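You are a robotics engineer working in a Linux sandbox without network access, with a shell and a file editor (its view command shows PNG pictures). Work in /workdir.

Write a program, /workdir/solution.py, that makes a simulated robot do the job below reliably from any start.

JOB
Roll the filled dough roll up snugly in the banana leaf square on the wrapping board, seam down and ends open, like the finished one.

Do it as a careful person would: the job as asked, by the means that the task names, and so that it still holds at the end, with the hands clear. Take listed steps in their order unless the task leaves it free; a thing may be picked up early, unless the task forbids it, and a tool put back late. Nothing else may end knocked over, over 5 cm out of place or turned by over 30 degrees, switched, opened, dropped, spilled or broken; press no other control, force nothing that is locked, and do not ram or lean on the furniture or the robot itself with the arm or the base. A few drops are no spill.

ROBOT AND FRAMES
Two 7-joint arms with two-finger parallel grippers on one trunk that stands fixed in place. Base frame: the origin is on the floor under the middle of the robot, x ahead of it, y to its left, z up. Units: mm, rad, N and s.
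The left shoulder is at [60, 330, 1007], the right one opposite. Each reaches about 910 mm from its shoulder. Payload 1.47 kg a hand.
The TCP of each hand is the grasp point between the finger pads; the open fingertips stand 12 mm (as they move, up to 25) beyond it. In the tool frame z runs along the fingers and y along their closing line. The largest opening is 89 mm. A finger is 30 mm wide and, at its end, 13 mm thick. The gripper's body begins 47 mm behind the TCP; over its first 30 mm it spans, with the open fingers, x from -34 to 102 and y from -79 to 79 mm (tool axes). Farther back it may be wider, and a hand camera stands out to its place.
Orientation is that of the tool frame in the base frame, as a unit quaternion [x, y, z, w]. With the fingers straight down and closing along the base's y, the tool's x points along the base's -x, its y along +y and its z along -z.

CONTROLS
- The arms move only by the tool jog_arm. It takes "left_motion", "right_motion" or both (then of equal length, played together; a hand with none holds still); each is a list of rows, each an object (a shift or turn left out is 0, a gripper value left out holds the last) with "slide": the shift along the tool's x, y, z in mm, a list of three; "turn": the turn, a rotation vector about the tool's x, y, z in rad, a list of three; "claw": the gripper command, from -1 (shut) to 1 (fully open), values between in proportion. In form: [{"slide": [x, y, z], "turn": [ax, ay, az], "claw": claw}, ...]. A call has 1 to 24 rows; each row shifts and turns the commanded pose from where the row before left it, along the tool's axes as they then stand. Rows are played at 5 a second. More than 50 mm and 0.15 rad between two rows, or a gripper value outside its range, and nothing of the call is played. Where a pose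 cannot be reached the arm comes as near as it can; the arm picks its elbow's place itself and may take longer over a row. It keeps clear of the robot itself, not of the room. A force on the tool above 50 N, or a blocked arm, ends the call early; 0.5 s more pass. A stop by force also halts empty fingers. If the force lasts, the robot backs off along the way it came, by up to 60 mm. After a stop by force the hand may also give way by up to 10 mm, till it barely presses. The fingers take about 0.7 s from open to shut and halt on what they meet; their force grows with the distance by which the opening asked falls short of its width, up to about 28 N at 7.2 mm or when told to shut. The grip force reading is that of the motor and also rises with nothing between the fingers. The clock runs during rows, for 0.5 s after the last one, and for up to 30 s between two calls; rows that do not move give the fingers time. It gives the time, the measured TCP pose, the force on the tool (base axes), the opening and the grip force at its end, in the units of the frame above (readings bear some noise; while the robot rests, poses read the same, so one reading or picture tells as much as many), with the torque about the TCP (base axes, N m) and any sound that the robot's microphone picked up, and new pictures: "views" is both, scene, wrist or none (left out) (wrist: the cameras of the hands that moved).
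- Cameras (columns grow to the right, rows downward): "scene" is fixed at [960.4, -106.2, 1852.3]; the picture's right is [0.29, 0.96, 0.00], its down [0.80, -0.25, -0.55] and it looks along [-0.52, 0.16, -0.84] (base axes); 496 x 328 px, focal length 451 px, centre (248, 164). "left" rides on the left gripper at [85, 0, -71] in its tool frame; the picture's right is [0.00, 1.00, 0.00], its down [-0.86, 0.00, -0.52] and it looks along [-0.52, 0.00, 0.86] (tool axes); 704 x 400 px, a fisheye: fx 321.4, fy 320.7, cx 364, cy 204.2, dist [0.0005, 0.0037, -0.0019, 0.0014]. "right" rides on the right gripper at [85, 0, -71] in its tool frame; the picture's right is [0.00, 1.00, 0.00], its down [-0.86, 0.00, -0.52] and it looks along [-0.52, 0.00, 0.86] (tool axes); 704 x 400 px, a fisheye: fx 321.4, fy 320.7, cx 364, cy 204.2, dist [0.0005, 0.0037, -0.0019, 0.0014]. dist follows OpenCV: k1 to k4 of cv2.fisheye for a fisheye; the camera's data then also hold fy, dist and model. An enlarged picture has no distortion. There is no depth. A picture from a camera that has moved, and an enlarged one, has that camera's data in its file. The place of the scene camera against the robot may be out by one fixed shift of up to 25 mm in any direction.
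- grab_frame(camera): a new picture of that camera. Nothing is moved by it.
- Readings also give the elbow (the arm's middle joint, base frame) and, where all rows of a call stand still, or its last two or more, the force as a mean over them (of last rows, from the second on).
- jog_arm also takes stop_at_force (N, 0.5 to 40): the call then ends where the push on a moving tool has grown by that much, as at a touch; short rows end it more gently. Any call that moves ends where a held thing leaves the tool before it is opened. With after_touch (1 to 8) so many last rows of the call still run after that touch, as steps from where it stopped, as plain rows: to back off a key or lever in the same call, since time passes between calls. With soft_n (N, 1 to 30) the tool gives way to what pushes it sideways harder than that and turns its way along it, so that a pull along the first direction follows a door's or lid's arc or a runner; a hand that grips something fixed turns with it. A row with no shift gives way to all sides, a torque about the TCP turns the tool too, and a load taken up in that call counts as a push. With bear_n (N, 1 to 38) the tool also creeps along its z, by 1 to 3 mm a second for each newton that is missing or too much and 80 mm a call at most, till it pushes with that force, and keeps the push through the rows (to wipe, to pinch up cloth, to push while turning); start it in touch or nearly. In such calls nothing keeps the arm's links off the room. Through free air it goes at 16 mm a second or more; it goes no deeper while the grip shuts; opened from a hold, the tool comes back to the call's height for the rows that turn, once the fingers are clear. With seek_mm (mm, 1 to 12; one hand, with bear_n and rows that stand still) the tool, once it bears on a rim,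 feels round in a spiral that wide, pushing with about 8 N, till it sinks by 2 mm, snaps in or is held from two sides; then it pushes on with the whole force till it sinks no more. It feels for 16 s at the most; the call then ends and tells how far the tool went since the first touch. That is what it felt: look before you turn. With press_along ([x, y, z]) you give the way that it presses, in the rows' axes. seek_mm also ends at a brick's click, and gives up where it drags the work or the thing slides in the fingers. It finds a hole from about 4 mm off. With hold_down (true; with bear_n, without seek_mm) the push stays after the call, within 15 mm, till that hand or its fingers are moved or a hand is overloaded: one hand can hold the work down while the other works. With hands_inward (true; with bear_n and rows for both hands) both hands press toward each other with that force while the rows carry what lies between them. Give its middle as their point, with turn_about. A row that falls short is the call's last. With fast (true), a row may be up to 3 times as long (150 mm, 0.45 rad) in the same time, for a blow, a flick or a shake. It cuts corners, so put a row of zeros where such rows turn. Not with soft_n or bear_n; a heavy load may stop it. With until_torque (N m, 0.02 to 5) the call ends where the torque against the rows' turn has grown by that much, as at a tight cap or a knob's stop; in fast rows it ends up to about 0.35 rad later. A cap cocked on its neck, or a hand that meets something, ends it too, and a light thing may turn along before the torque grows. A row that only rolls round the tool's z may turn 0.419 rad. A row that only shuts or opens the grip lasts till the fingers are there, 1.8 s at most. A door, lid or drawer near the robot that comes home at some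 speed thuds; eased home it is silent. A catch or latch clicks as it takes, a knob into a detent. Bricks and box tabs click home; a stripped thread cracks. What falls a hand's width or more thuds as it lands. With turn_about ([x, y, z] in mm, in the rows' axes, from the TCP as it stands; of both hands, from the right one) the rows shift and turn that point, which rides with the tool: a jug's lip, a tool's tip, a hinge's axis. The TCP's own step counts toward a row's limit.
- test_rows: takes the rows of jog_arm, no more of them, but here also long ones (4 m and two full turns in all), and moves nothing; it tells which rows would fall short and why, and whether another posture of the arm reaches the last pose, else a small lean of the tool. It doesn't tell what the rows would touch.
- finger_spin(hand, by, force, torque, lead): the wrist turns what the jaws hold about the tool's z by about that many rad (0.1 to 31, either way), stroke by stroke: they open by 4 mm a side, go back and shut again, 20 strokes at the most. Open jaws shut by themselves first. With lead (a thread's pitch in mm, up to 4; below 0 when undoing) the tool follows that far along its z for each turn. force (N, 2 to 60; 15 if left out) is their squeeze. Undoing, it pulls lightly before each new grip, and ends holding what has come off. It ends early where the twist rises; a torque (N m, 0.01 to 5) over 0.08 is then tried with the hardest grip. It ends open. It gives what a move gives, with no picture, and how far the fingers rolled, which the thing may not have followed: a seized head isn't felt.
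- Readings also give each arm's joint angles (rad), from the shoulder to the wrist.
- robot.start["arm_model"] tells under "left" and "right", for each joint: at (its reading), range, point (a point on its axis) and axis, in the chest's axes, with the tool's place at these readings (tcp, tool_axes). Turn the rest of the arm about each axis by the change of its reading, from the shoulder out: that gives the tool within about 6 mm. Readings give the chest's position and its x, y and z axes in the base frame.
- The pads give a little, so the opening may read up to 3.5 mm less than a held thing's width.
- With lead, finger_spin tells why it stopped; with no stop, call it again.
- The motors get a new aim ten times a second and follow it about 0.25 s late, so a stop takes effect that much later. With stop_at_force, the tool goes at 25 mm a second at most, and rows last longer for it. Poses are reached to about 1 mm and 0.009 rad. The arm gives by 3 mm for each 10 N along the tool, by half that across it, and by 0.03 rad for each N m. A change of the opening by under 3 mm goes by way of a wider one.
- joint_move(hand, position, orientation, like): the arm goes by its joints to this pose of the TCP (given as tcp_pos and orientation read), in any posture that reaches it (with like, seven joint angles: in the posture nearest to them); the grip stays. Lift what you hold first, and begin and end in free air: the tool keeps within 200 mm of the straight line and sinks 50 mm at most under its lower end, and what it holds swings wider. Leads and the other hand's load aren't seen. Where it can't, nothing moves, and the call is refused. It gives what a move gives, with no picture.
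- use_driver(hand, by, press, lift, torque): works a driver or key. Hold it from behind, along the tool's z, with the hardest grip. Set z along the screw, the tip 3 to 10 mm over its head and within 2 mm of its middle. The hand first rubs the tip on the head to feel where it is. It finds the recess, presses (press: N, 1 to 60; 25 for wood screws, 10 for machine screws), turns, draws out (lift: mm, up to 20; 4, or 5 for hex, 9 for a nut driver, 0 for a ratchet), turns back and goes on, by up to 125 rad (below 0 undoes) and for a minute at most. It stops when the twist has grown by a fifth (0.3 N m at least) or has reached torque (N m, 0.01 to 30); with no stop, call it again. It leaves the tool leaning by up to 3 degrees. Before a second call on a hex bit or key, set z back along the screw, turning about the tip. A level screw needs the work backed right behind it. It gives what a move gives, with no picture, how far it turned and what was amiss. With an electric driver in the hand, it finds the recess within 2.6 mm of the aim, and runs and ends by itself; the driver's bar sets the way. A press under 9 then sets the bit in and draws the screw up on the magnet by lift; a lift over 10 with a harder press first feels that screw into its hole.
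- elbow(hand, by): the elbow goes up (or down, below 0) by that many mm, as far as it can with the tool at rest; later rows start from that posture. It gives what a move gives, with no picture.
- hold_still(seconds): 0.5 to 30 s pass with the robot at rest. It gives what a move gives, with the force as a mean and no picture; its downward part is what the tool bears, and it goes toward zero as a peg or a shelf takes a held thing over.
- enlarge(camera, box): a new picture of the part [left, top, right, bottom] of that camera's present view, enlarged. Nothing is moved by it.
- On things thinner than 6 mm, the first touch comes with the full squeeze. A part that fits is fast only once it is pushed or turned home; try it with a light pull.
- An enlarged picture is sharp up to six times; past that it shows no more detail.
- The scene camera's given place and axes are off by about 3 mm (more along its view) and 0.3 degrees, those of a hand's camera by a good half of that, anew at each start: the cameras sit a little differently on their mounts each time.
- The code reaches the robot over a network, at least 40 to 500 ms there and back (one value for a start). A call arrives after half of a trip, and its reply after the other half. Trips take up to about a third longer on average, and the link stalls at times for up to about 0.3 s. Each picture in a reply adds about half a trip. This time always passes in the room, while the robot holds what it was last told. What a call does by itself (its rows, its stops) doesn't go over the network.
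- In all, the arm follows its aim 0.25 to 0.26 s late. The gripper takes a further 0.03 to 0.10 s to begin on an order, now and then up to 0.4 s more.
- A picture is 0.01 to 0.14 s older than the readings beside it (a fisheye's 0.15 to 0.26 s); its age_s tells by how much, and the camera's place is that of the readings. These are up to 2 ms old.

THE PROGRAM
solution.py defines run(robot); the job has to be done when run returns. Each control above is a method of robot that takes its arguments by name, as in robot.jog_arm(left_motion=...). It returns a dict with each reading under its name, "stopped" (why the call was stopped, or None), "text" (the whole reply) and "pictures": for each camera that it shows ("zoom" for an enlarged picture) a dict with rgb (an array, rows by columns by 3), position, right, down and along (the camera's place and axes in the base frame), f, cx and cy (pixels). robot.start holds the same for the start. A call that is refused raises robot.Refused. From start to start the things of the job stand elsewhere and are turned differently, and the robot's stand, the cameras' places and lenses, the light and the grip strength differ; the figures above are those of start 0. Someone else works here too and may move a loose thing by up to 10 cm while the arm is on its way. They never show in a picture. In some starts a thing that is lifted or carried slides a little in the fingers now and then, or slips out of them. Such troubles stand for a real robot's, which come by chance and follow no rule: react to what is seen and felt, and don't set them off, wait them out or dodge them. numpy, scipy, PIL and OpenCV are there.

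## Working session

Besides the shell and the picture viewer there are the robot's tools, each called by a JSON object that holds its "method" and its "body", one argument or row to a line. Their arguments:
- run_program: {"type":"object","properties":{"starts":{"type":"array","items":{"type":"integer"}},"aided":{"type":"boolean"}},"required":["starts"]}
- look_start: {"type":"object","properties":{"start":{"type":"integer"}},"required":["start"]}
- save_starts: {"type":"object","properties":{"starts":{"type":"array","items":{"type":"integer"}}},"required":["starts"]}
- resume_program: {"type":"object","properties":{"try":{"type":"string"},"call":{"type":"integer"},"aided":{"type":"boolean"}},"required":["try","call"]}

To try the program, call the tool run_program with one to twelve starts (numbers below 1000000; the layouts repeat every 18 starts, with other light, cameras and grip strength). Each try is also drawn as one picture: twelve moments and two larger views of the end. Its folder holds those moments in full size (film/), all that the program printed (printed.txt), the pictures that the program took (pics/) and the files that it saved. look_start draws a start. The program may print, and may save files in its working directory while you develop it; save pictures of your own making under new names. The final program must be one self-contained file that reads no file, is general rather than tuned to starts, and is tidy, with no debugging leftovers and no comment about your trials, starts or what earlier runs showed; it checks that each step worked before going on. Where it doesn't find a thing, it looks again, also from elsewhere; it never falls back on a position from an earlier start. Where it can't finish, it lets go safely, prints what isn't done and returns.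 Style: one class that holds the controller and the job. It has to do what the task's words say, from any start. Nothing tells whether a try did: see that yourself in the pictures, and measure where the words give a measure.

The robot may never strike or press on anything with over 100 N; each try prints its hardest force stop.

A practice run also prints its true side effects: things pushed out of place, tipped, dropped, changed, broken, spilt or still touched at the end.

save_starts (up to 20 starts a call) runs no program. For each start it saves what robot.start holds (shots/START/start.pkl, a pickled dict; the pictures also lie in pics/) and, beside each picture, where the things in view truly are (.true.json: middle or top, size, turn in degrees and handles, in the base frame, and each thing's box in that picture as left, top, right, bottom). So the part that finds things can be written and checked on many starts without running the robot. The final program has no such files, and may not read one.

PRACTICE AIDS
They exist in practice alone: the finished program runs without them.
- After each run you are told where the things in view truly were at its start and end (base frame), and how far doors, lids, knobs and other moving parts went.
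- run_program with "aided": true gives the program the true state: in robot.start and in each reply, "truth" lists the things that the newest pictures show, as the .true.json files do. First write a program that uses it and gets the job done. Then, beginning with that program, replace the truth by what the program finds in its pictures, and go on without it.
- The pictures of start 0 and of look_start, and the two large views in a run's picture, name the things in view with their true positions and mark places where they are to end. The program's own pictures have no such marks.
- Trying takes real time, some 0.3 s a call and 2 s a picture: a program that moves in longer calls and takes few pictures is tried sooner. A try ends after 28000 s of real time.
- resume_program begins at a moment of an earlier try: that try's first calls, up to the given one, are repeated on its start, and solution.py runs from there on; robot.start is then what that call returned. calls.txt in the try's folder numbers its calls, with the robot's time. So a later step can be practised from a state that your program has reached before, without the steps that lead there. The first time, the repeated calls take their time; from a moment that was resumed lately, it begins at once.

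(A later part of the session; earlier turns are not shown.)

View /workdir/all_scene.png

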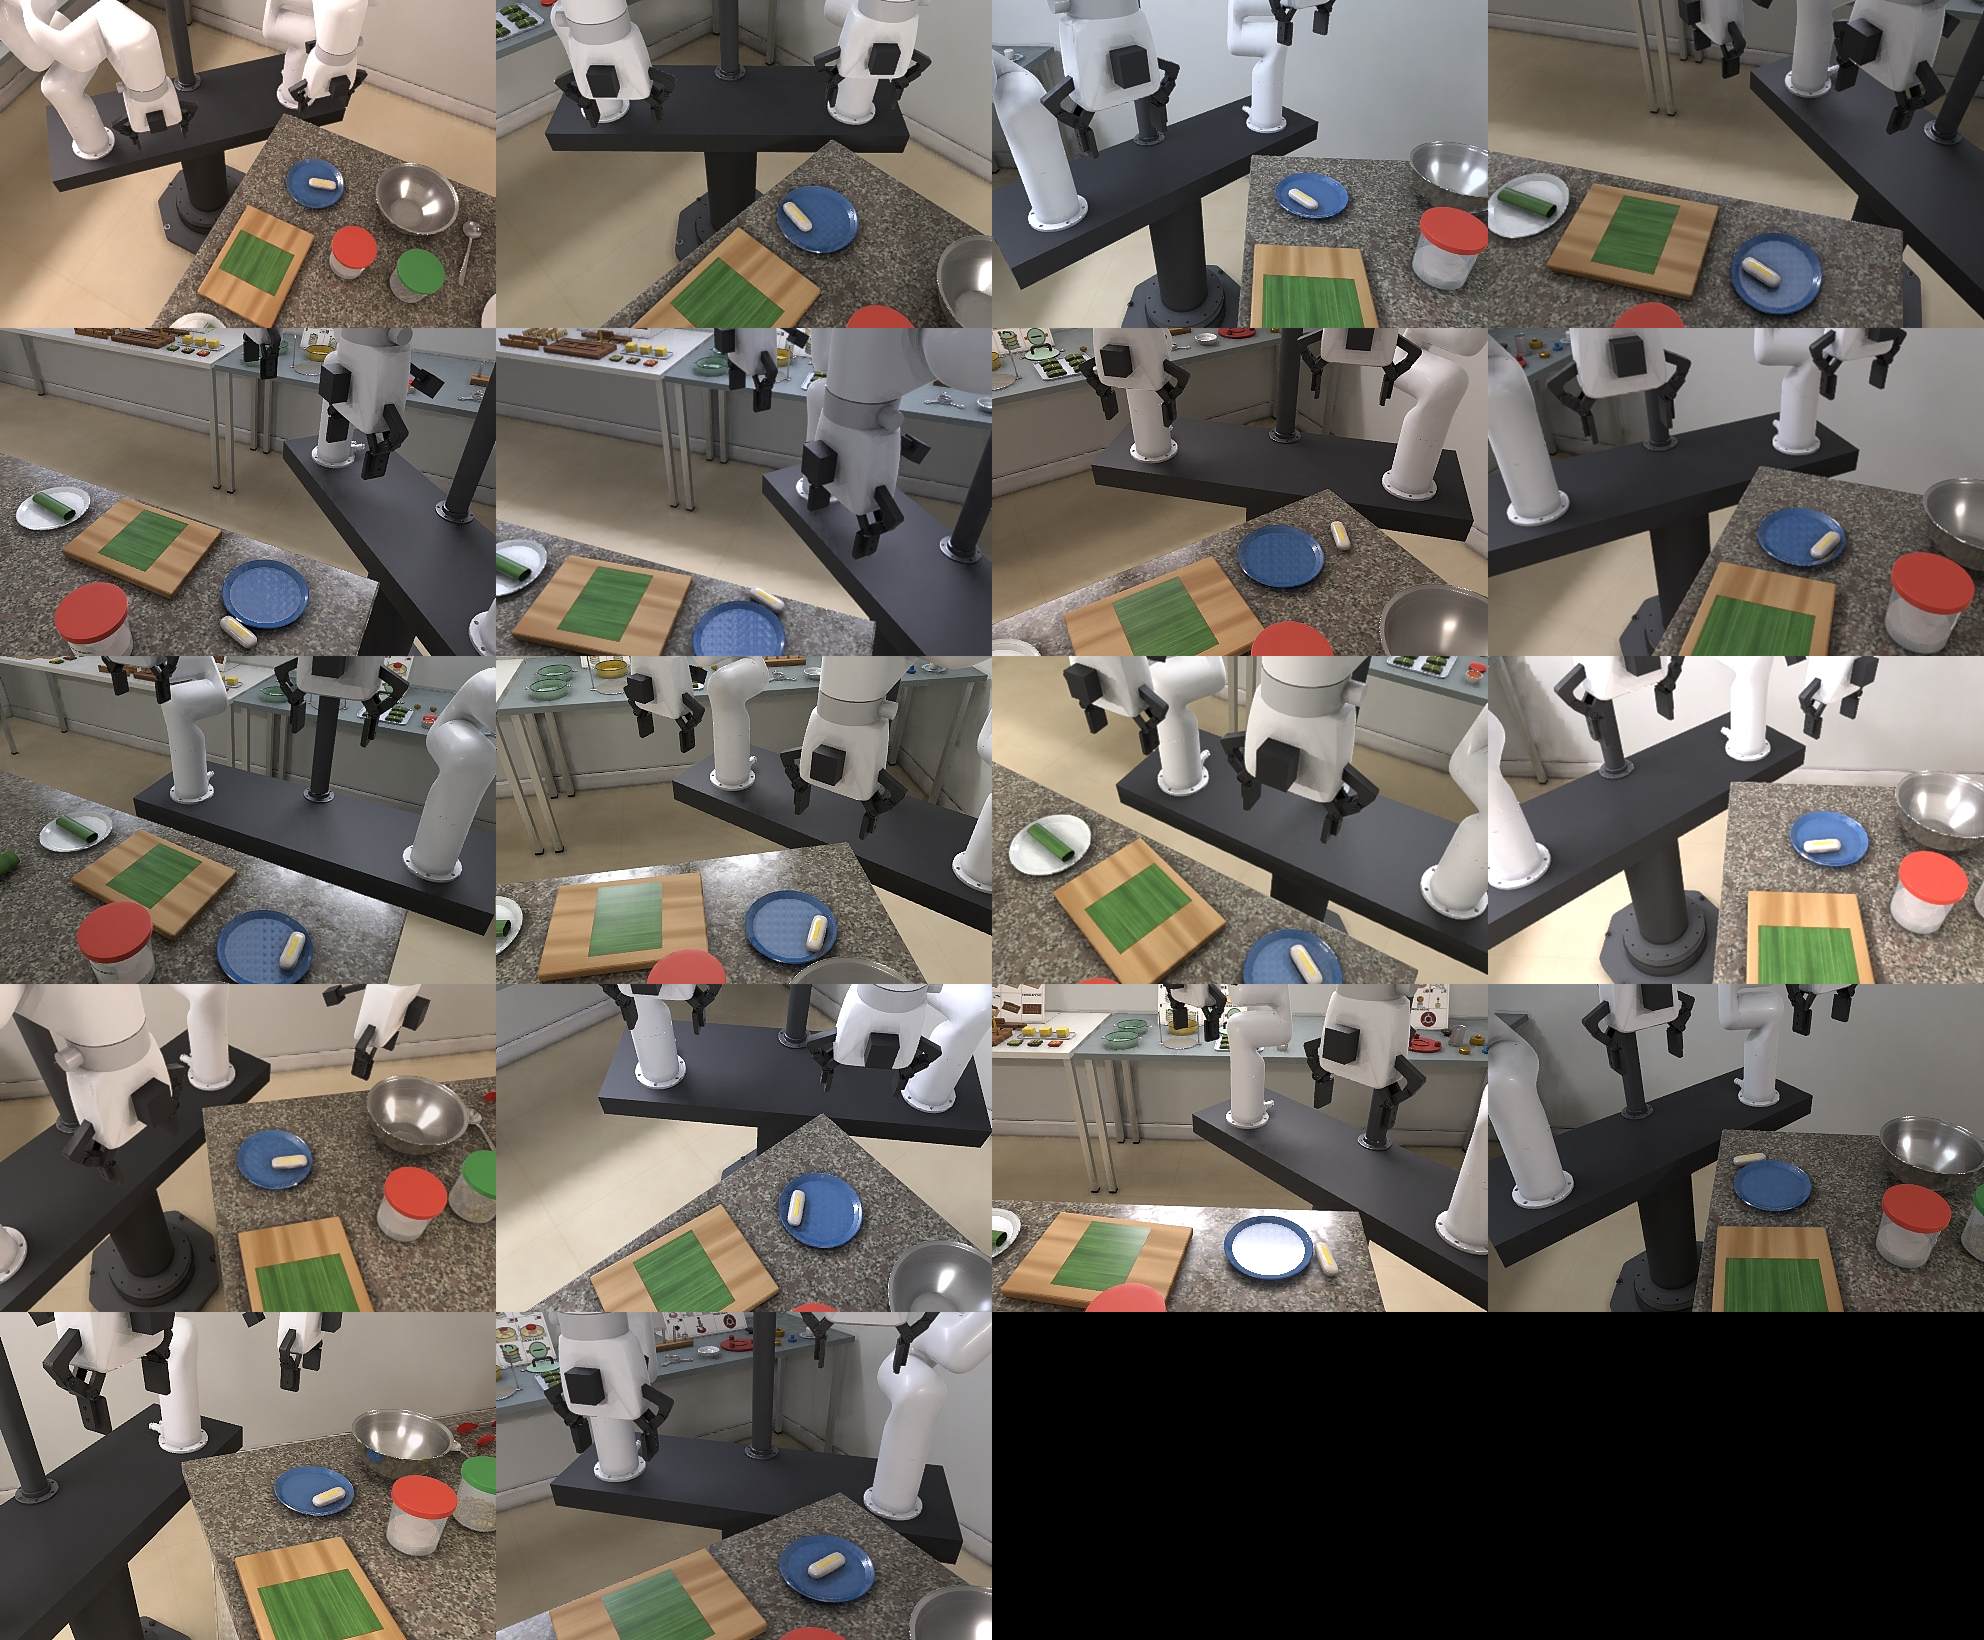

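```bash
cd /workdir; cat > lib.py <<'E'
import time
import numpy as np, cv2
from scipy.spatial.transform import Rotation as Rot, Slerp
from PIL import Image

def unit(v):
    v=np.asarray(v,float); return v/np.linalg.norm(v)
UP=np.array([0,0,1.])
def frame(z,y):
    z=unit(z); y=np.asarray(y,float); y=unit(y-z*(y@z)); return np.column_stack([np.cross(y,z),y,z])

class Base:
    def __init__(s,robot):
        s.r=robot; s.last=robot.start; s.cmd={}; s.claw={}
        for h in ('left','right'): s.sync(h)
        s.n=0
    def pose(s,h):
        return np.array(s.last[h+'_tcp_pos'],float),Rot.from_quat(s.last[h+'_orientation']).as_matrix()
    def sync(s,h): s.cmd[h]=s.pose(h)
    def rows(s,h,path,step=45,turn=0.14):
        p,R=s.cmd[h]; out=[]
        for w in path:
            q,Q=np.array(w[0],float),w[1]; c=w[2] if len(w)>2 else None
            rv=Rot.from_matrix(R.T@Q).as_rotvec()
            n=max(1,int(np.ceil(np.linalg.norm(q-p)/step)),int(np.ceil(np.linalg.norm(rv)/turn)))
            d=(q-p)/n
            for i in range(n):
                row={'slide':[float(x) for x in R.T@d],'turn':[float(x) for x in rv/n]}
                if c is not None: row['claw']=float(c)
                out.append(row); R=R@Rot.from_rotvec(rv/n).as_matrix()
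            p,R=q,Q
        s.cmd[h]=(p,R)
        return out
    def go(s,h,path,step=45,turn=0.14,views=None,sync=True,**kw):
        if sync: s.sync(h)
        rows=s.rows(h,path,step,turn)
        for i in range(0,len(rows),24):
            k=dict(kw)
            if views and i+24>=len(rows): k['views']=views
            s.last=s.r.jog_arm(**{h+'_motion':rows[i:i+24]},**k)
            if s.last['stopped']:
                print('STOP',s.last['stopped']); s.sync(h); break
        s.say(h)
        return s.last
    def say(s,h,tag=''):
        L=s.last
        print(tag,h,'t',L['clock'],'p',L[h+'_tcp_pos'],'err',np.round(np.array(L[h+'_tcp_pos'])-s.cmd[h][0],1),'F',L[h+'_ft_force'],'w',L[h+'_grip_width'],'g',L[h+'_gripper_force'],'real %.0f'%(time.time()%100000),flush=True)
    def truth(s,name):
        for src in (s.last,s.r.start):
            for t in src.get('truth') or []:
                if t['name']==name: return t
    def proj(s,cam,P):
        d=np.atleast_2d(np.array(P,float))-np.array(cam['position'])
        x,y,z=d@np.array(cam['right']),d@np.array(cam['down']),d@np.array(cam['along'])
        if cam.get('model')=='fisheye':
            r=np.hypot(x,y)+1e-9; t=np.arctan2(r,z); k=cam['dist']
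            td=t*(1+k[0]*t**2+k[1]*t**4+k[2]*t**6+k[3]*t**8)
            return np.stack([cam['cx']+cam['f']*td*x/r,cam['cy']+cam['fy']*td*y/r],-1)
        return np.stack([cam['cx']+cam['f']*x/z,cam['cy']+cam['f']*y/z],-1)
    def zoom(s,camname,cam,P,rad):
        uv=s.proj(cam,P)[0]; r=rad*cam['f']/np.linalg.norm(np.array(P)-cam['position'])
        H,W=cam['rgb'].shape[:2]
        box=[int(max(0,uv[0]-r)),int(max(0,uv[1]-r*.7)),int(min(W,uv[0]+r)),int(min(H,uv[1]+r*.7))]
        return s.r.enlarge(camera=camname,box=box)['pictures']['zoom']
def claw(w): return max(-1,min(1,w/89*2-1))
E
cat > e1.py <<'E'
def run(robot):
    b=Base(robot)
    print(robot.start.get('truth'))
    leaf=b.truth('banana leaf square'); c=np.array(leaf['centre']); roll=np.array(b.truth('filled dough roll')['centre'])
    R=frame([0,0,-1],[0,1,0])
    r=b.go('right',[(c+[0,0,130],R)],views='both')
    print(r['text'])
    cam=r['pictures']['right']
    for p in leaf['corners'][:2]: b.zoom('right',cam,p,40)
    f=np.array([410,-395,815.])
    r=b.go('right',[(f+[0,0,150],R),(f+[10,0,70],R)],views='wrist')
    b.zoom('right',r['pictures']['right'],f,80)
    # look along the axis of the finished roll
    Q=frame([0,-0.8,-0.6],[1,0,0])
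    r=b.go('right',[(f+[0,100,200],R),(f+[15,120,120],Q)],views='wrist')
    b.zoom('right',r['pictures']['right'],f+[8,55,0],40)
    print(r.get('truth'))
    r=b.go('left',[(roll+[0,0,90],R)],views='wrist')
    b.zoom('left',r['pictures']['left'],roll,60)
    b.zoom('scene',robot.start['pictures']['scene'],c,120)
E
cat lib.py e1.py > solution.py
```

```text
(no output)
```

{"method": "run_program", "body": {
  "starts": [8],
  "aided": true
}}

```text
start 8: the program ran to its end; ended at 17 s after 10 calls; force stops 0; side effects: none; picture: runs/002_start8/film.png
truly, at the start (base frame, mm): banana leaf square middle [445.0, -141.0, 818.0]; filled dough roll middle [481.0, 163.0, 813.0], turned -176.0 degrees; wrapping board middle [448.0, -142.0, 809.0], turned -94.0 degrees; blue saucer middle [494.0, 120.0, 808.0], turned 111.0 degrees; finished leaf roll middle [410.0, -395.0, 815.0], turned -98.0 degrees; white saucer middle [410.0, -395.0, 808.0], turned 90.0 degrees; starch tub lid middle [630.0, -50.0, 897.0], turned 90.0 degrees; starch tub middle [630.0, -50.0, 850.0], turned 90.0 degrees
truly, at the end (base frame, mm): banana leaf square middle [445.0, -141.0, 818.0]; filled dough roll middle [481.0, 163.0, 813.0], turned -176.0 degrees; blue saucer middle [494.0, 120.0, 808.0], turned 111.0 degrees; finished leaf roll middle [410.0, -395.0, 815.0], turned -98.0 degrees; white saucer middle [410.0, -395.0, 808.0], turned 90.0 degrees; wrapping board middle [448.0, -142.0, 809.0], turned -94.0 degrees; steel mixing bowl middle [720.0, 150.0, 845.0], turned 90.0 degrees; starch tub lid middle [630.0, -50.0, 897.0], turned 90.0 degrees; starch tub middle [630.0, -50.0, 850.0], turned 90.0 degrees; bean tub middle [780.0, -35.0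, 850.0], turned 90.0 degrees; banana leaf middle [635.0, -588.0, 808.0]; banana leaf middle [658.0, -585.0, 801.0]
right_grip_width: 88.7
right_gripper_force: 0.0
right_joint angles: [1.206, -0.145, -0.723, 2.211, -0.112, 1.045, -2.599]
right_elbow: [93.4, -347.7, 1301.6]
right joints allow a turn about the tool's z of: [5.585, -1.222]
chest position: [0.2, -0.1, 1007.0]
chest axes: [[1.0, 0.0001, 0.0001], [-0.0001, 1.0, 0.0], [-0.0001, 0.0, 1.0]]
 right t 6.3 p [417.3, -392.9, 881.4] err [-2.7  2.1 -3.6] F [0.6, 0.5, -0.3] w 88.7 g 0.1 real 47588
 right t 11.5 p [426.7, -277.4, 937.6] err [ 1.7 -2.4  2.6] F [-0.2, 0.4, -0.4] w 88.7 g 0.1 real 47592
[{'name': 'banana leaf square', 'centre': [445.0, -141.0, 818.0], 'corners': [[366.0, -194.0, 818.0], [515.0, -204.0, 818.0], [523.0, -89.0, 818.0], [374.0, -79.0, 818.0]], 'top_z': 818.0}, {'name': 'filled dough roll', 'centre': [481.0, 163.0, 813.0], 'size': [72.0, 26.0, 17.0], 'yaw': -176.0, 'tilt': 3, 'foot_top_z': [804.0, 823.0]}, {'name': 'finished leaf roll', 'centre': [410.0, -395.0, 815.0], 'size': [115.0, 30.0, 19.0], 'yaw': -98.0, 'tilt': 0, 'foot_top_z': [805.0, 825.0]}, {'name': 'white saucer', 'centre': [410.0, -395.0, 808.0], 'size': [156.0, 156.0, 15.0], 'yaw': 90.0, 'tilt': 0, 'foot_top_z': [800.0, 815.0]}, {'name': 'wrapping board', 'centre': [448.0, -142.0, 809.0], 'size': [260.0, 190.0, 18.0], 'yaw': -94.0, 'tilt': 0, 'foot_top_z': [800.0, 818.0]}, {'name': 'starch tub lid', 'centre': [630.0, -50.0, 897.0], 'size': [101.0, 101.0, 12.0], 'yaw': 90.0, 'tilt': 0, 'foot_top_z': [891.0, 903.0]}, {'name': 'starch tub', 'centre': [630.0, -50.0, 850.0], 'size': [92.0, 90.0, 100.0], 'yaw': 90.0, 'tilt': 0, 'foot_top_z': [800.0, 900.0]}, {'name': 'blue saucer', 'centre': [494.0, 120.0, 808.0], 'size': [156.0, 156.0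, 15.0], 'yaw': 111.0, 'tilt': 0, 'foot_top_z': [800.0, 815.0]}, {'name': 'banana leaf', 'centre': [635.0, -588.0, 808.0], 'corners': [[543.0, -412.0, 814.0], [568.0, -771.0, 822.0], [727.0, -759.0, 822.0], [702.0, -401.0, 814.0]], 'top_z': 837.0}, {'name': 'banana leaf', 'centre': [658.0, -585.0, 801.0], 'corners': [[575.0, -699.0, 801.0], [725.0, -710.0, 801.0], [741.0, -470.0, 801.0], [592.0, -460.0, 801.0]], 'top_z': 802.0}, {'name': 'bean tub lid', 'centre': [780.0, -35.0, 897.0], 'size': [101.0, 101.0, 12.0], 'yaw': 90.0, 'tilt': 0, 'foot_top_z': [891.0, 903.0]}, {'name': 'bean tub', 'centre': [780.0, -35.0, 850.0], 'size': [92.0, 90.0, 100.0], 'yaw': 90.0, 'tilt': 0, 'foot_top_z': [800.0, 900.0]}]
 left t 15.1 p [480.1, 162.5, 902.1] err [-0.9 -0.5 -0.9] F [0.6, 0.0, -0.6] w 88.8 g 0.1 real 47596
```

```bash
cd /workdir; ls -R runs/002_start8; cat runs/002_start8/calls.txt; head -c 3500 runs/002_start8/printed.txt
```

```text
runs/002_start8:
calls.txt
film
film.png
pics
printed.txt
solution.py

runs/002_start8/film:
00_0s.png
01_0s.png
02_2s.png
03_2s.png
04_2s.png
05_2s.png
06_12s.png
07_12s.png
08_12s.png
09_12s.png
10_17s.png
11_17s.png

runs/002_start8/pics:
000_left.json
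000_left.png
000_right.json
000_right.png
000_scene.json
000_scene.png
001_right.json
001_right.png
001_scene.json
001_scene.png
002_zoom.json
002_zoom.png
003_zoom.json
003_zoom.png
004_right.json
004_right.png
005_zoom.json
005_zoom.png
006_right.json
006_right.png
008_zoom.json
008_zoom.png
009_left.json
009_left.png
010_zoom.json
010_zoom.png
011_zoom.json
011_zoom.png
1 2.1 s jog_arm
2 2.9 s enlarge
3 3.5 s enlarge
4 6.3 s jog_arm
5 6.9 s enlarge
6 11.5 s jog_arm
7 12.1 s enlarge
8 15.1 s jog_arm
9 15.8 s enlarge
10 16.4 s enlarge
[{'name': 'banana leaf square', 'centre': [445.0, -141.0, 818.0], 'corners': [[366.0, -194.0, 818.0], [515.0, -204.0, 818.0], [523.0, -89.0, 818.0], [374.0, -79.0, 818.0]], 'top_z': 818.0}, {'name': 'filled dough roll', 'centre': [481.0, 163.0, 813.0], 'size': [72.0, 26.0, 17.0], 'yaw': -176.0, 'tilt': 3, 'foot_top_z': [804.0, 823.0]}, {'name': 'wrapping board', 'centre': [448.0, -142.0, 809.0], 'size': [260.0, 190.0, 18.0], 'yaw': -94.0, 'tilt': 0, 'foot_top_z': [800.0, 818.0]}, {'name': 'blue saucer', 'centre': [494.0, 120.0, 808.0], 'size': [156.0, 156.0, 15.0], 'yaw': 111.0, 'tilt': 0, 'foot_top_z': [800.0, 815.0]}, {'name': 'finished leaf roll', 'centre': [410.0, -395.0, 815.0], 'size': [115.0, 30.0, 19.0], 'yaw': -98.0, 'tilt': 0, 'foot_top_z': [805.0, 825.0]}, {'name': 'white saucer', 'centre': [410.0, -395.0, 808.0], 'size': [156.0, 156.0, 15.0], 'yaw': 90.0, 'tilt': 0, 'foot_top_z': [800.0, 815.0]}, {'name': 'starch tub lid', 'centre': [630.0, -50.0, 897.0], 'size': [101.0, 101.0, 12.0], 'yaw': 90.0, 'tilt': 0, 'foot_top_z': [891.0, 903.0]}, {'name': 'starch tub', 'centre': [630.0, -50.0, 850.0], 'size': [92.0, 90.0, 100.0], 'yaw': 90.0, 'tilt': 0, 'foot_top_z': [800.0, 900.0]}]
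 right t 2.1 p [446.1, -140.5, 949.2] err [1.1 0.5 1.2] F [0.7, -0.8, -0.9] w 88.7 g 0.0 real 47583
clock: 2.1
left_tcp_pos: [362.5, 148.4, 1140.3]
left_orientation: [-0.001, 1.0, 0.0, 0.0]
left_ft_force: [-0.3, 0.3, -0.8]
left_moment: [-0.01, -0.02, 0.01]
left_grip_width: 88.8
left_gripper_force: 0.1
left_joint angles: [1.129, -0.442, -0.426, 1.922, -0.18, 1.625, -2.41]
left_elbow: [43.6, 414.7, 1293.9]
right_tcp_pos: [446.1, -140.5, 949.2]
right_orientation: [-0.001, 1.0, -0.001, -0.001]
right_ft_force: [0.7, -0.8, -0.9]
right_moment: [0.02, -0.01, 0.01]
right_grip_width: 88.7
right_gripper_force: 0.0
right_joint angles: [1.206, -0.145, -0.723, 2.211, -0.112, 1.045, -2.599]
right_elbow: [93.4, -347.7, 1301.6]
right joints allow a turn about the tool's z of: [5.585, -1.222]
chest position: [0.2, -0.1, 1007.0]
chest axes: [[1.0, 0.0001, 0.0001], [-0.0001, 1.0, 0.0], [-0.0001, 0.0, 1.0]]
 right t 6.3 p [417.3, -392.9, 881.4] err [-2.7  2.1 -3.6] F [0.6, 0.5, -0.3] w 88.7 g 0.1 real 47588
 right t 11.5 p [426.7, -277.4, 937.6] err [ 1.7 -2.4  2.6] F [-0.2, 0.4, -0.4] w 88.7 g 0.1 real 47592
[{'name': 'banana leaf square', 'centre': [445.0, -141.0, 818.0], 'corners': [[366.0, -194.0, 818.0], [515.0, -204.0, 818.0], [523.0, -89.0, 818.0], [374.0, -79.0, 818.0]], 'top_z': 818.0}, {'name': 'filled dough roll', 'centre': [481.0, 163.0, 813.0], 'size': [72.0, 26.0, 17.0], 'yaw': -176.0, 'tilt': 3, 'foot_top_z': [804.0, 823.0]}, {'name': 'finished leaf roll', 'centre': [410.0, -395.0, 815.0], 'size': [115.0, 30.0, 19.0], 'yaw': -98.0, 'tilt': 0, 'foot_top_z': [805.0, 825.0]}, {'name': 'white saucer', 'centre': [410.0, -395.0, 808.0], 'size': [156.0, 156.0, 15.0], 'yaw': 90.0, 'tilt': 0, 'foot_top_z': [800.0, 815.0]}, {'name': 'wrapping board', 'centre': [448.0, -142.0, 809.0], 'size':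 [260.0, 190.0, 18.0], 'yaw': -94.0, 'tilt': 0, 'foot_top_z': [800.0, 818.0]}, {'name': 'starch tub lid', 'centre': [630.0, -50.0, 897.0], 'size': [101.0, 101.0, 12.0], 'yaw': 90.0, 'tilt': 0, 'foot_top_z': [891.0, 903.0]}, {'name': 'starch tub', 'centre': [630.0, -50.0, 850.0], 'size': [92.0, 90.0, 100.0], 'yaw': 90.0, 'tilt': 0, 'foot_top_z': [800.0, 900.0]}, {'name': 'blue saucer', 'centre': [494.0, 120.0, 808.0], 'size': [156.0, 156.0, 15.0], 'yaw': 111.0, 'tilt': 0, 'foot_top_z
```

View /workdir/runs/002_start8/film.png

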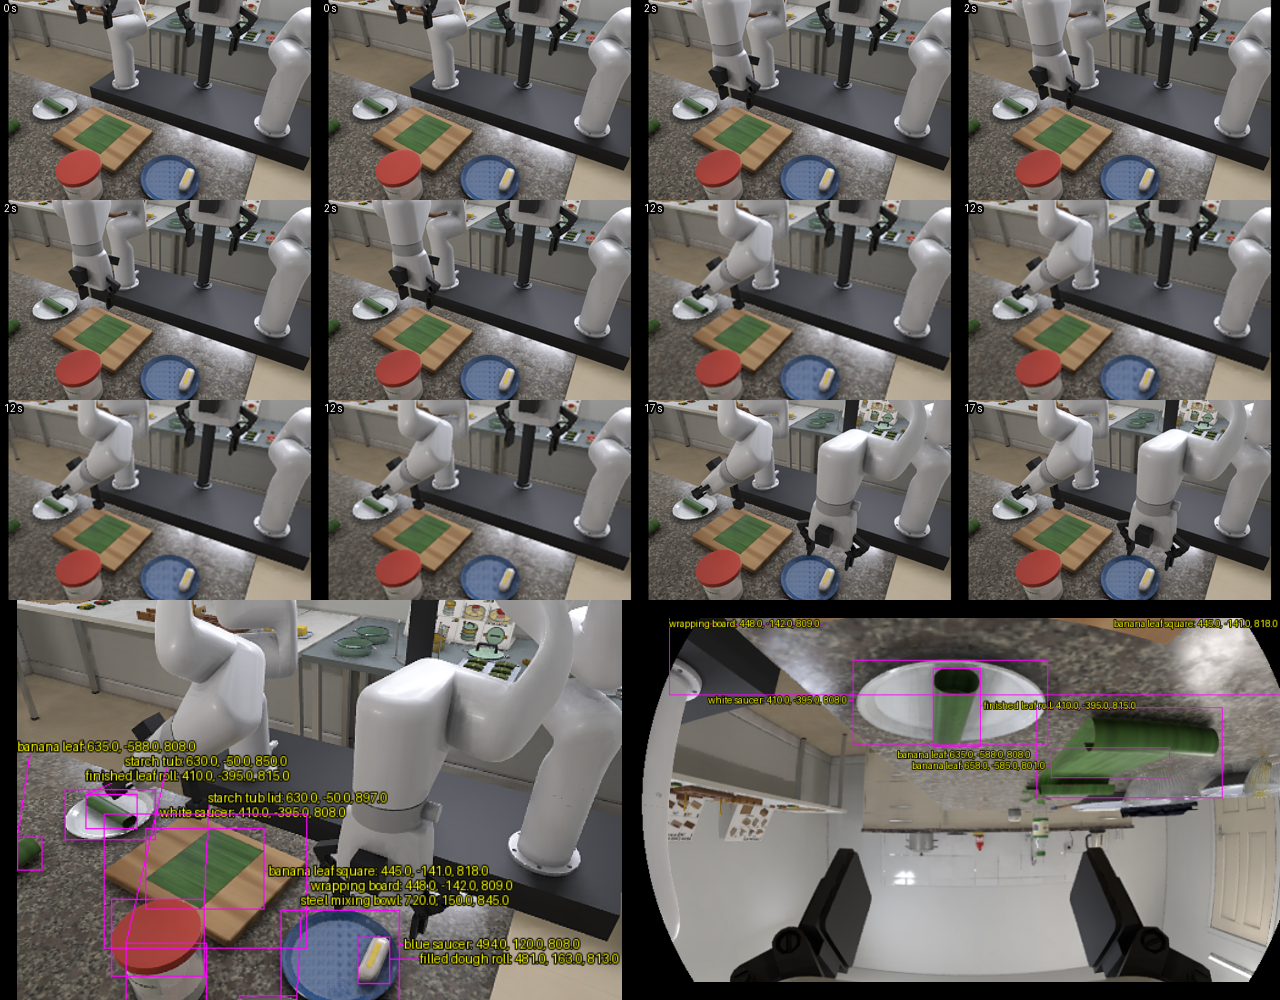

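```bash
cd /workdir; cat > mont.py <<'E'
import sys,glob
from PIL import Image,ImageDraw
# mont.py out cols width files...
out,cols,w=sys.argv[1],int(sys.argv[2]),int(sys.argv[3]); fs=sys.argv[4:]
ims=[Image.open(f).convert('RGB') for f in fs]
ims=[i.resize((w,int(i.height*w/i.width)),Image.LANCZOS) for i in ims]
h=max(i.height for i in ims); rows=(len(ims)+cols-1)//cols
M=Image.new('RGB',(w*cols,h*rows))
for k,(i,f) in enumerate(zip(ims,fs)):
    ImageDraw.Draw(i).text((3,3),'/'.join(f.split('/')[-3:]).replace('pics/',''),fill=(255,255,0)); M.paste(i,((k%cols)*w,(k//cols)*h))
M.save(out)
E
cd runs/002_start8/pics; python3 ../../../mont.py /workdir/m.png 3 600 001_right.png 002_zoom.png 003_zoom.png 004_right.png 005_zoom.png 008_zoom.png 009_left.png 010_zoom.png 011_zoom.png; file 00[25]_zoom.png; cat 002_zoom.json
```

```text
{"position": [361.4, -141.2, 1019.6], "right": [-0.0024, 1.0, -0.0006], "down": [0.8566, 0.0024, 0.516], "along": [0.516, 0.0007, -0.8566], "f": 1398.2, "cx": 818.2, "cy": 1193.0, "age_s": 0.183}bash: file: command not found
```

View /workdir/m.png

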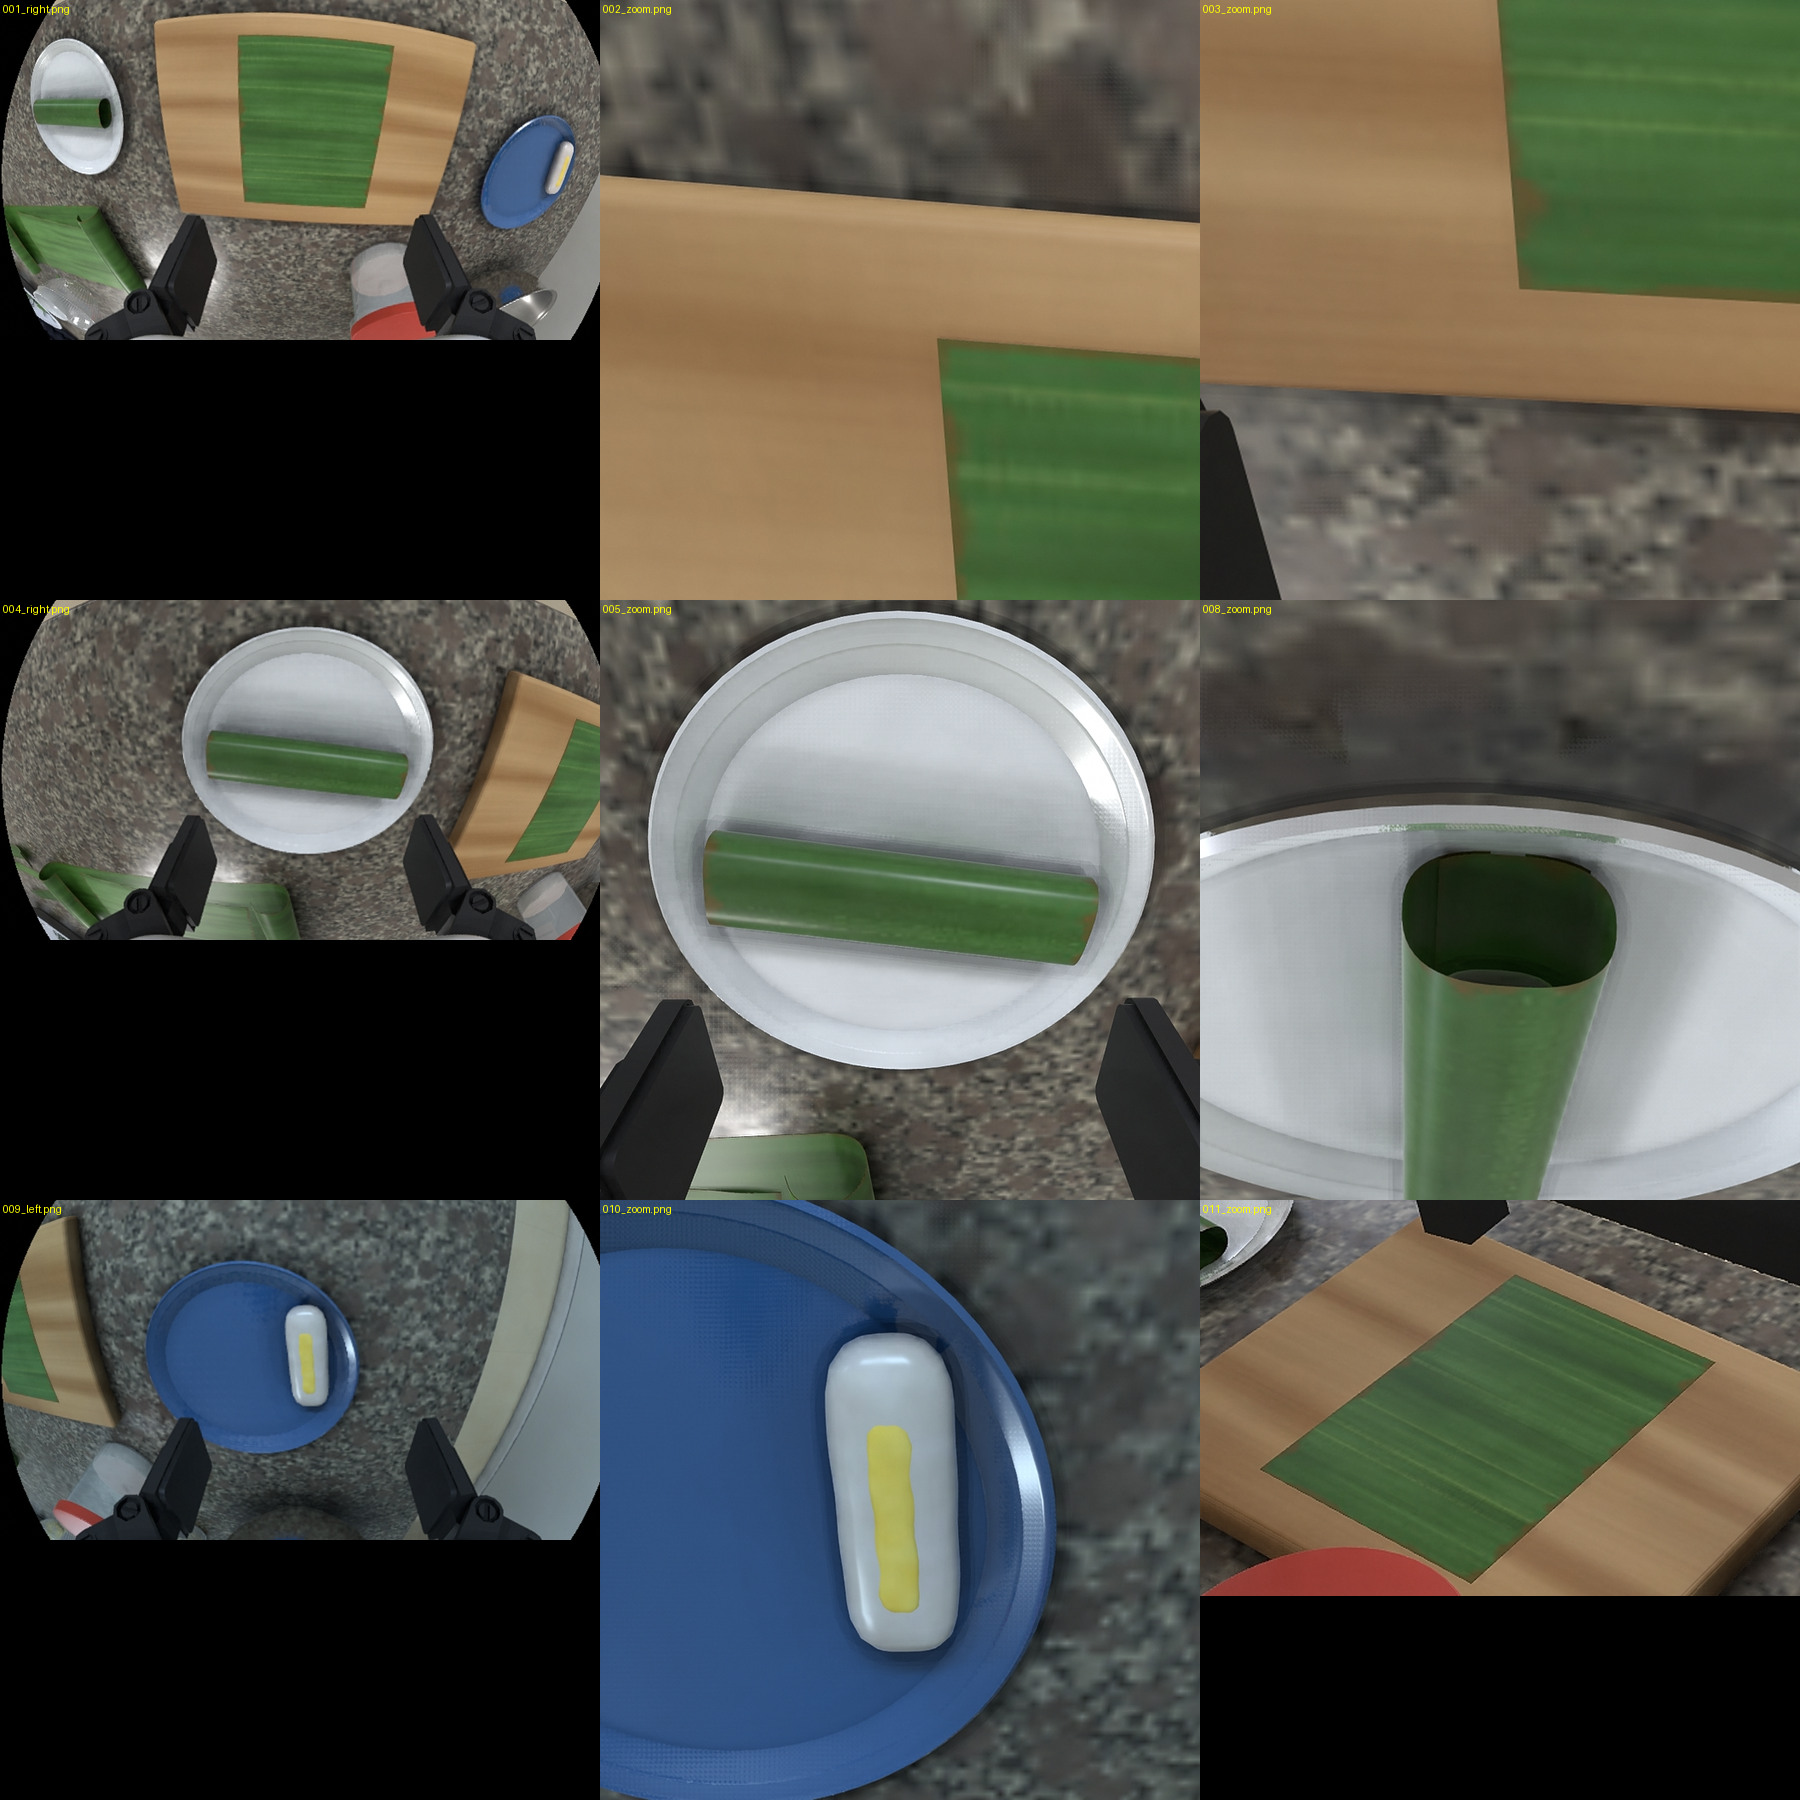

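```bash
cd /workdir; cat >> lib.py <<'E'
def tip(w): return 12+np.sqrt(55**2-(w/2-9.035)**2)-42.04
class Exp(Base):
    def setup(s,corners=None):
        c=np.array(corners if corners is not None else s.truth('banana leaf square')['corners'],float)
        e=[c[1]-c[0],c[2]-c[1]]; u=max(e,key=np.linalg.norm); u[2]=0; u=unit(u)
        if u[0]<0: u=-u
        s.u=u; s.v=np.cross(UP,u); s.o=c.mean(0)-75*u; s.o[2]=818
        s.B=np.column_stack([s.u,s.v,UP]); s.eye=None; s.k=0
    def W(s,a,b,c): return s.o+s.B@np.array([a,b,c],float)
    def D(s,a,b,c): return s.B@np.array([a,b,c],float)
    def L(s,p): return np.round(s.B.T@(np.array(p,float)-s.o),1)
    def watch(s,h,side,a=40,dist=190,height=40,pitch=0.6):
        z=s.D(0,-side*np.cos(pitch),-np.sin(pitch)); y=s.D(-side,0,0); R=frame(z,y)
        cam=s.W(a,side*dist,height); p=cam-R@np.array([85,0,-71.])
        s.go(h,[(p+[0,0,110],R)]); s.go(h,[(p,R)],step=25,views='wrist'); s.eye=h; s.eyecam=s.last['pictures'][h]; s.side=side
    def snap(s,tag,a=40,rad=65,z=15,scene=False):
        pic=s.zoom(s.eye,s.eyecam,s.W(a,0,z),rad)
        im=pic['rgb'][::-1,::-1]
        Image.fromarray(np.ascontiguousarray(im)).save('s%02d_%s.png'%(s.k,tag)); s.k+=1
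        if scene:
            pic=s.zoom('scene',s.r.start['pictures']['scene'],s.W(60,0,10),110)
            Image.fromarray(pic['rgb']).save('s%02d_%s_sc.png'%(s.k,tag)); s.k+=1
        return pic
    def rep(s,tag=''):
        r=s.r.grab_frame(camera=s.eye or 'scene')
        for t in r.get('truth') or []:
            if t['name']=='banana leaf square': print(tag,'LEAF',s.L(t['centre']),[list(map(float,s.L(c))) for c in t['corners']],t['top_z']-818)
            if t['name']=='filled dough roll': print(tag,'ROLL',s.L(t['centre']),t['size'],t['yaw'],t['tilt'],np.array(t['foot_top_z'])-818)
E
cat > e2.py <<'E'
def run(robot):
    b=Exp(robot); b.setup()
    t=b.truth('filled dough roll'); roll=np.array(t['centre']); a=np.radians(t['yaw']); ax=np.array([np.cos(a),np.sin(a),0])
    b.watch('right',-1)
    b.snap('start')
    y=np.cross(UP,ax); y*=np.sign(y[1]); R=frame(-UP,y)
    b.go('left',[(roll+[0,0,80],R,claw(50))])
    g=roll+[0,0,tip(26)-5]
    b.go('left',[(g,R)],step=12)
    b.go('left',[(g,R,claw(28))]+[(g,R)]*2)
    for w in (25,22): b.go('left',[(g,R,claw(w))]+[(g,R)]*3)
    b.go('left',[(g+[0,0,90],R)],step=20,views='wrist')
    Q=frame(-UP,b.u)
    b.go('left',[(b.W(13,0,90),Q)],step=30)
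    b.go('left',[(b.W(13,0,tip(26)+12),Q)],step=15); b.rep(); b.snap('over')
    b.go('left',[(b.W(13,0,tip(26)-2),Q)],step=2,stop_at_force=3); b.rep(); b.snap('down')
    p,_=b.pose('left')
    b.go('left',[(p+[0,0,30],Q)],step=5); b.rep(); b.snap('lift')
    b.go('left',[(p,Q)],step=5); b.go('left',[(p,Q,claw(45))]*3); b.rep(); b.snap('open')
    b.go('left',[(p+[0,0,60],Q)],step=15,views='wrist'); b.rep(); b.snap('away',scene=True)
E
cat lib.py e2.py > solution.py
```

```text
(no output)
```

{"method": "run_program", "body": {
  "starts": [8],
  "aided": true
}}

```text
start 8: the program ran to its end; ended at 46 s after 28 calls; force stops 2, the hardest at 56 N; side effects: sample roll is still touched; picture: runs/003_start8/film.png
truly, at the start (base frame, mm): banana leaf square middle [445.0, -141.0, 818.0]; filled dough roll middle [481.0, 163.0, 813.0], turned -176.0 degrees; wrapping board middle [448.0, -142.0, 809.0], turned -94.0 degrees; blue saucer middle [494.0, 120.0, 808.0], turned 111.0 degrees; finished leaf roll middle [410.0, -395.0, 815.0], turned -98.0 degrees; white saucer middle [410.0, -395.0, 808.0], turned 90.0 degrees; starch tub lid middle [630.0, -50.0, 897.0], turned 90.0 degrees; starch tub middle [630.0, -50.0, 850.0], turned 90.0 degrees
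truly, at the end (base frame, mm): banana leaf square middle [452.0, -146.0, 818.0]; filled dough roll middle [389.0, -126.0, 827.0], turned 91.0 degrees; finished leaf roll middle [419.0, -391.0, 815.0], turned -97.0 degrees; wrapping board middle [448.0, -142.0, 809.0], turned -94.0 degrees; white saucer middle [410.0, -395.0, 807.0], turned 90.0 degrees; starch tub middle [630.0, -50.0, 850.0], turned 90.0 degrees; starch tub lid middle [630.0, -50.0, 897.0], turned 90.0 degrees; blue saucer middle [492.0, 116.0, 808.0], turned 110.0 degrees; banana leaf middle [635.0, -588.0, 808.0]; bean tub middle [780.0, -35.0, 850.0], turned 90.0 degrees; bean tub lid middle [780.0, -35.0, 897.0], turned 90.0 degrees; steel mixing bowl middle [720.0, 150.0, 845.0], turned 90.0 degrees
7 g 0.5 real 47675
 left t 8.8 p [481.8, 164.4, 891.6] err [ 0.8  1.4 -1.4] F [-0.1, -0.5, -0.5] w 50.1 g 0.0 real 47678
 left t 10.8 p [482.0, 160.9, 835.8] err [ 1.  -2.1  3. ] F [-0.1, -0.8, 5.3] w 50.1 g 0.2 real 47679
 left t 12.2 p [482.7, 163.6, 836.1] err [1.7 0.6 3.3] F [0.8, 0.8, 4.6] w 28.4 g 0.9 real 47681
 left t 14.0 p [482.2, 165.0, 836.2] err [1.2 2.  3.4] F [2.1, 4.2, 16.6] w 25.7 g 4.5 real 47682
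STOP stopped in row 4 (left hand): the force on the tool passed its limit at 50 N (the readings are from after the stop); the commanded pose is now the measured one
 left t 15.8 p [483.3, 162.7, 837.5] err [0. 0. 0.] F [-0.8, -1.5, 4.1] w 24.7 g 10.7 real 47684
 left t 17.7 p [481.4, 163.8, 921.9] err [ 0.4  0.8 -0.9] F [0.4, 0.2, 0.7] w 24.7 g 10.2 real 47687
 left t 22.5 p [383.6, -130.2, 907.0] err [ 1.   7.1 -1. ] F [-0.4, -0.1, 1.0] w 24.7 g 10.3 real 47691
 left t 23.8 p [383.5, -131.4, 893.8] err [ 0.9  5.9 39. ] F [1.0, -0.2, -0.6] w 24.7 g 10.5 real 47692
 LEAF [75.5  0.5  0. ] [[0.2, -57.6, 0.0], [149.5, -57.6, 0.0], [149.8, 57.6, 0.0], [0.5, 57.6, 0.0]] 0.0
 ROLL [12.9  6.4 56. ] [72.0, 26.0, 17.0] 88.0 9 [45. 68.]
STOP stopped in row 3 (left hand): the force on the tool changed by as much as was asked; the commanded pose now lies on the row's line, as far along as the tool got
 left t 33.8 p [388.1, -128.0, 846.8] err [0. 0. 0.] F [0.5, -0.1, 0.7] w 24.7 g 10.9 real 47706
 LEAF [82.9 -5.   0. ] [[4.2, -57.4, 0.0], [154.2, -67.3, 0.0], [161.5, 47.4, 0.0], [11.5, 57.4, 0.0]] 0.0
 ROLL [17.7  9.7  9. ] [72.0, 26.0, 17.0] 89.0 9 [-3. 21.]
 left t 36.8 p [386.7, -128.0, 856.4] err [ -1.4   0.  -20.4] F [-0.1, 0.1, 0.0] w 24.7 g 10.7 real 47712
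 LEAF [82.8 -4.   0. ] [[4.2, -57.4, 0.0], [154.1, -66.4, 0.0], [161.5, 48.4, 0.0], [11.5, 57.4, 0.0]] 0.0
 ROLL [16.7 10.6 19. ] [72.0, 26.0, 17.0] 88.0 9 [ 7. 31.]
 left t 39.5 p [386.6, -127.8, 855.0] err [-1.5  0.2  8.2] F [-0.2, -0.4, 0.6] w 24.7 g 11.0 real 47717
 left t 40.6 p [386.4, -127.9, 855.2] err [-1.7  0.1  8.4] F [-0.2, 0.5, -0.6] w 45.2 g 0.1 real 47719
 LEAF [82.8 -4.   0. ] [[4.1, -56.4, 0.0], [154.1, -66.4, 0.0], [161.5, 48.4, 0.0], [12.4, 58.4, 0.0]] 0.0
 ROLL [18.6 11.7  9. ] [72.0, 26.0, 17.0] 91.0 4 [-1. 18.]
 left t 43.5 p [387.3, -127.6, 859.0] err [ -0.8   0.4 -47.8] F [-0.2, -0.7, 0.6] w 45.2 g 0.0 real 47725
 LEAF [82.8 -4.   0. ] [[4.1, -56.4, 0.0], [154.1, -66.4, 0.0], [161.5, 48.4, 0.0], [12.4, 58.4, 0.0]] 0.0
 ROLL [18.6 11.7  9. ] [72.0, 26.0, 17.0] 91.0 4 [-1. 18.]
```

```bash
cd /workdir; cat runs/003_start8/printed.txt | head -8; cd runs/003_start8; python3 ../../mont.py /workdir/m.png 3 500 s0*.png film/06*.png film/09*.png film/11*.png
```

```text
 right t 3.6 p [397.2, -318.6, 857.4] err [-0.4 -0.5 -0.4] F [0.7, 0.3, 0.5] w 88.7 g 0.1 real 47672
STOP stopped in row 4 (right hand): the force on the tool passed its limit at 56 N (the readings are from after the stop); the commanded pose is now the measured one
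 right t 5.2 p [404.1, -315.1, 822.2] err [0. 0. 0.] F [-0.1, -0.6, 1.5] w 88.7 g 0.5 real 47675
 left t 8.8 p [481.8, 164.4, 891.6] err [ 0.8  1.4 -1.4] F [-0.1, -0.5, -0.5] w 50.1 g 0.0 real 47678
 left t 10.8 p [482.0, 160.9, 835.8] err [ 1.  -2.1  3. ] F [-0.1, -0.8, 5.3] w 50.1 g 0.2 real 47679
 left t 12.2 p [482.7, 163.6, 836.1] err [1.7 0.6 3.3] F [0.8, 0.8, 4.6] w 28.4 g 0.9 real 47681
 left t 14.0 p [482.2, 165.0, 836.2] err [1.2 2.  3.4] F [2.1, 4.2, 16.6] w 25.7 g 4.5 real 47682
STOP stopped in row 4 (left hand): the force on the tool passed its limit at 50 N (the readings are from after the stop); the commanded pose is now the measured one
```

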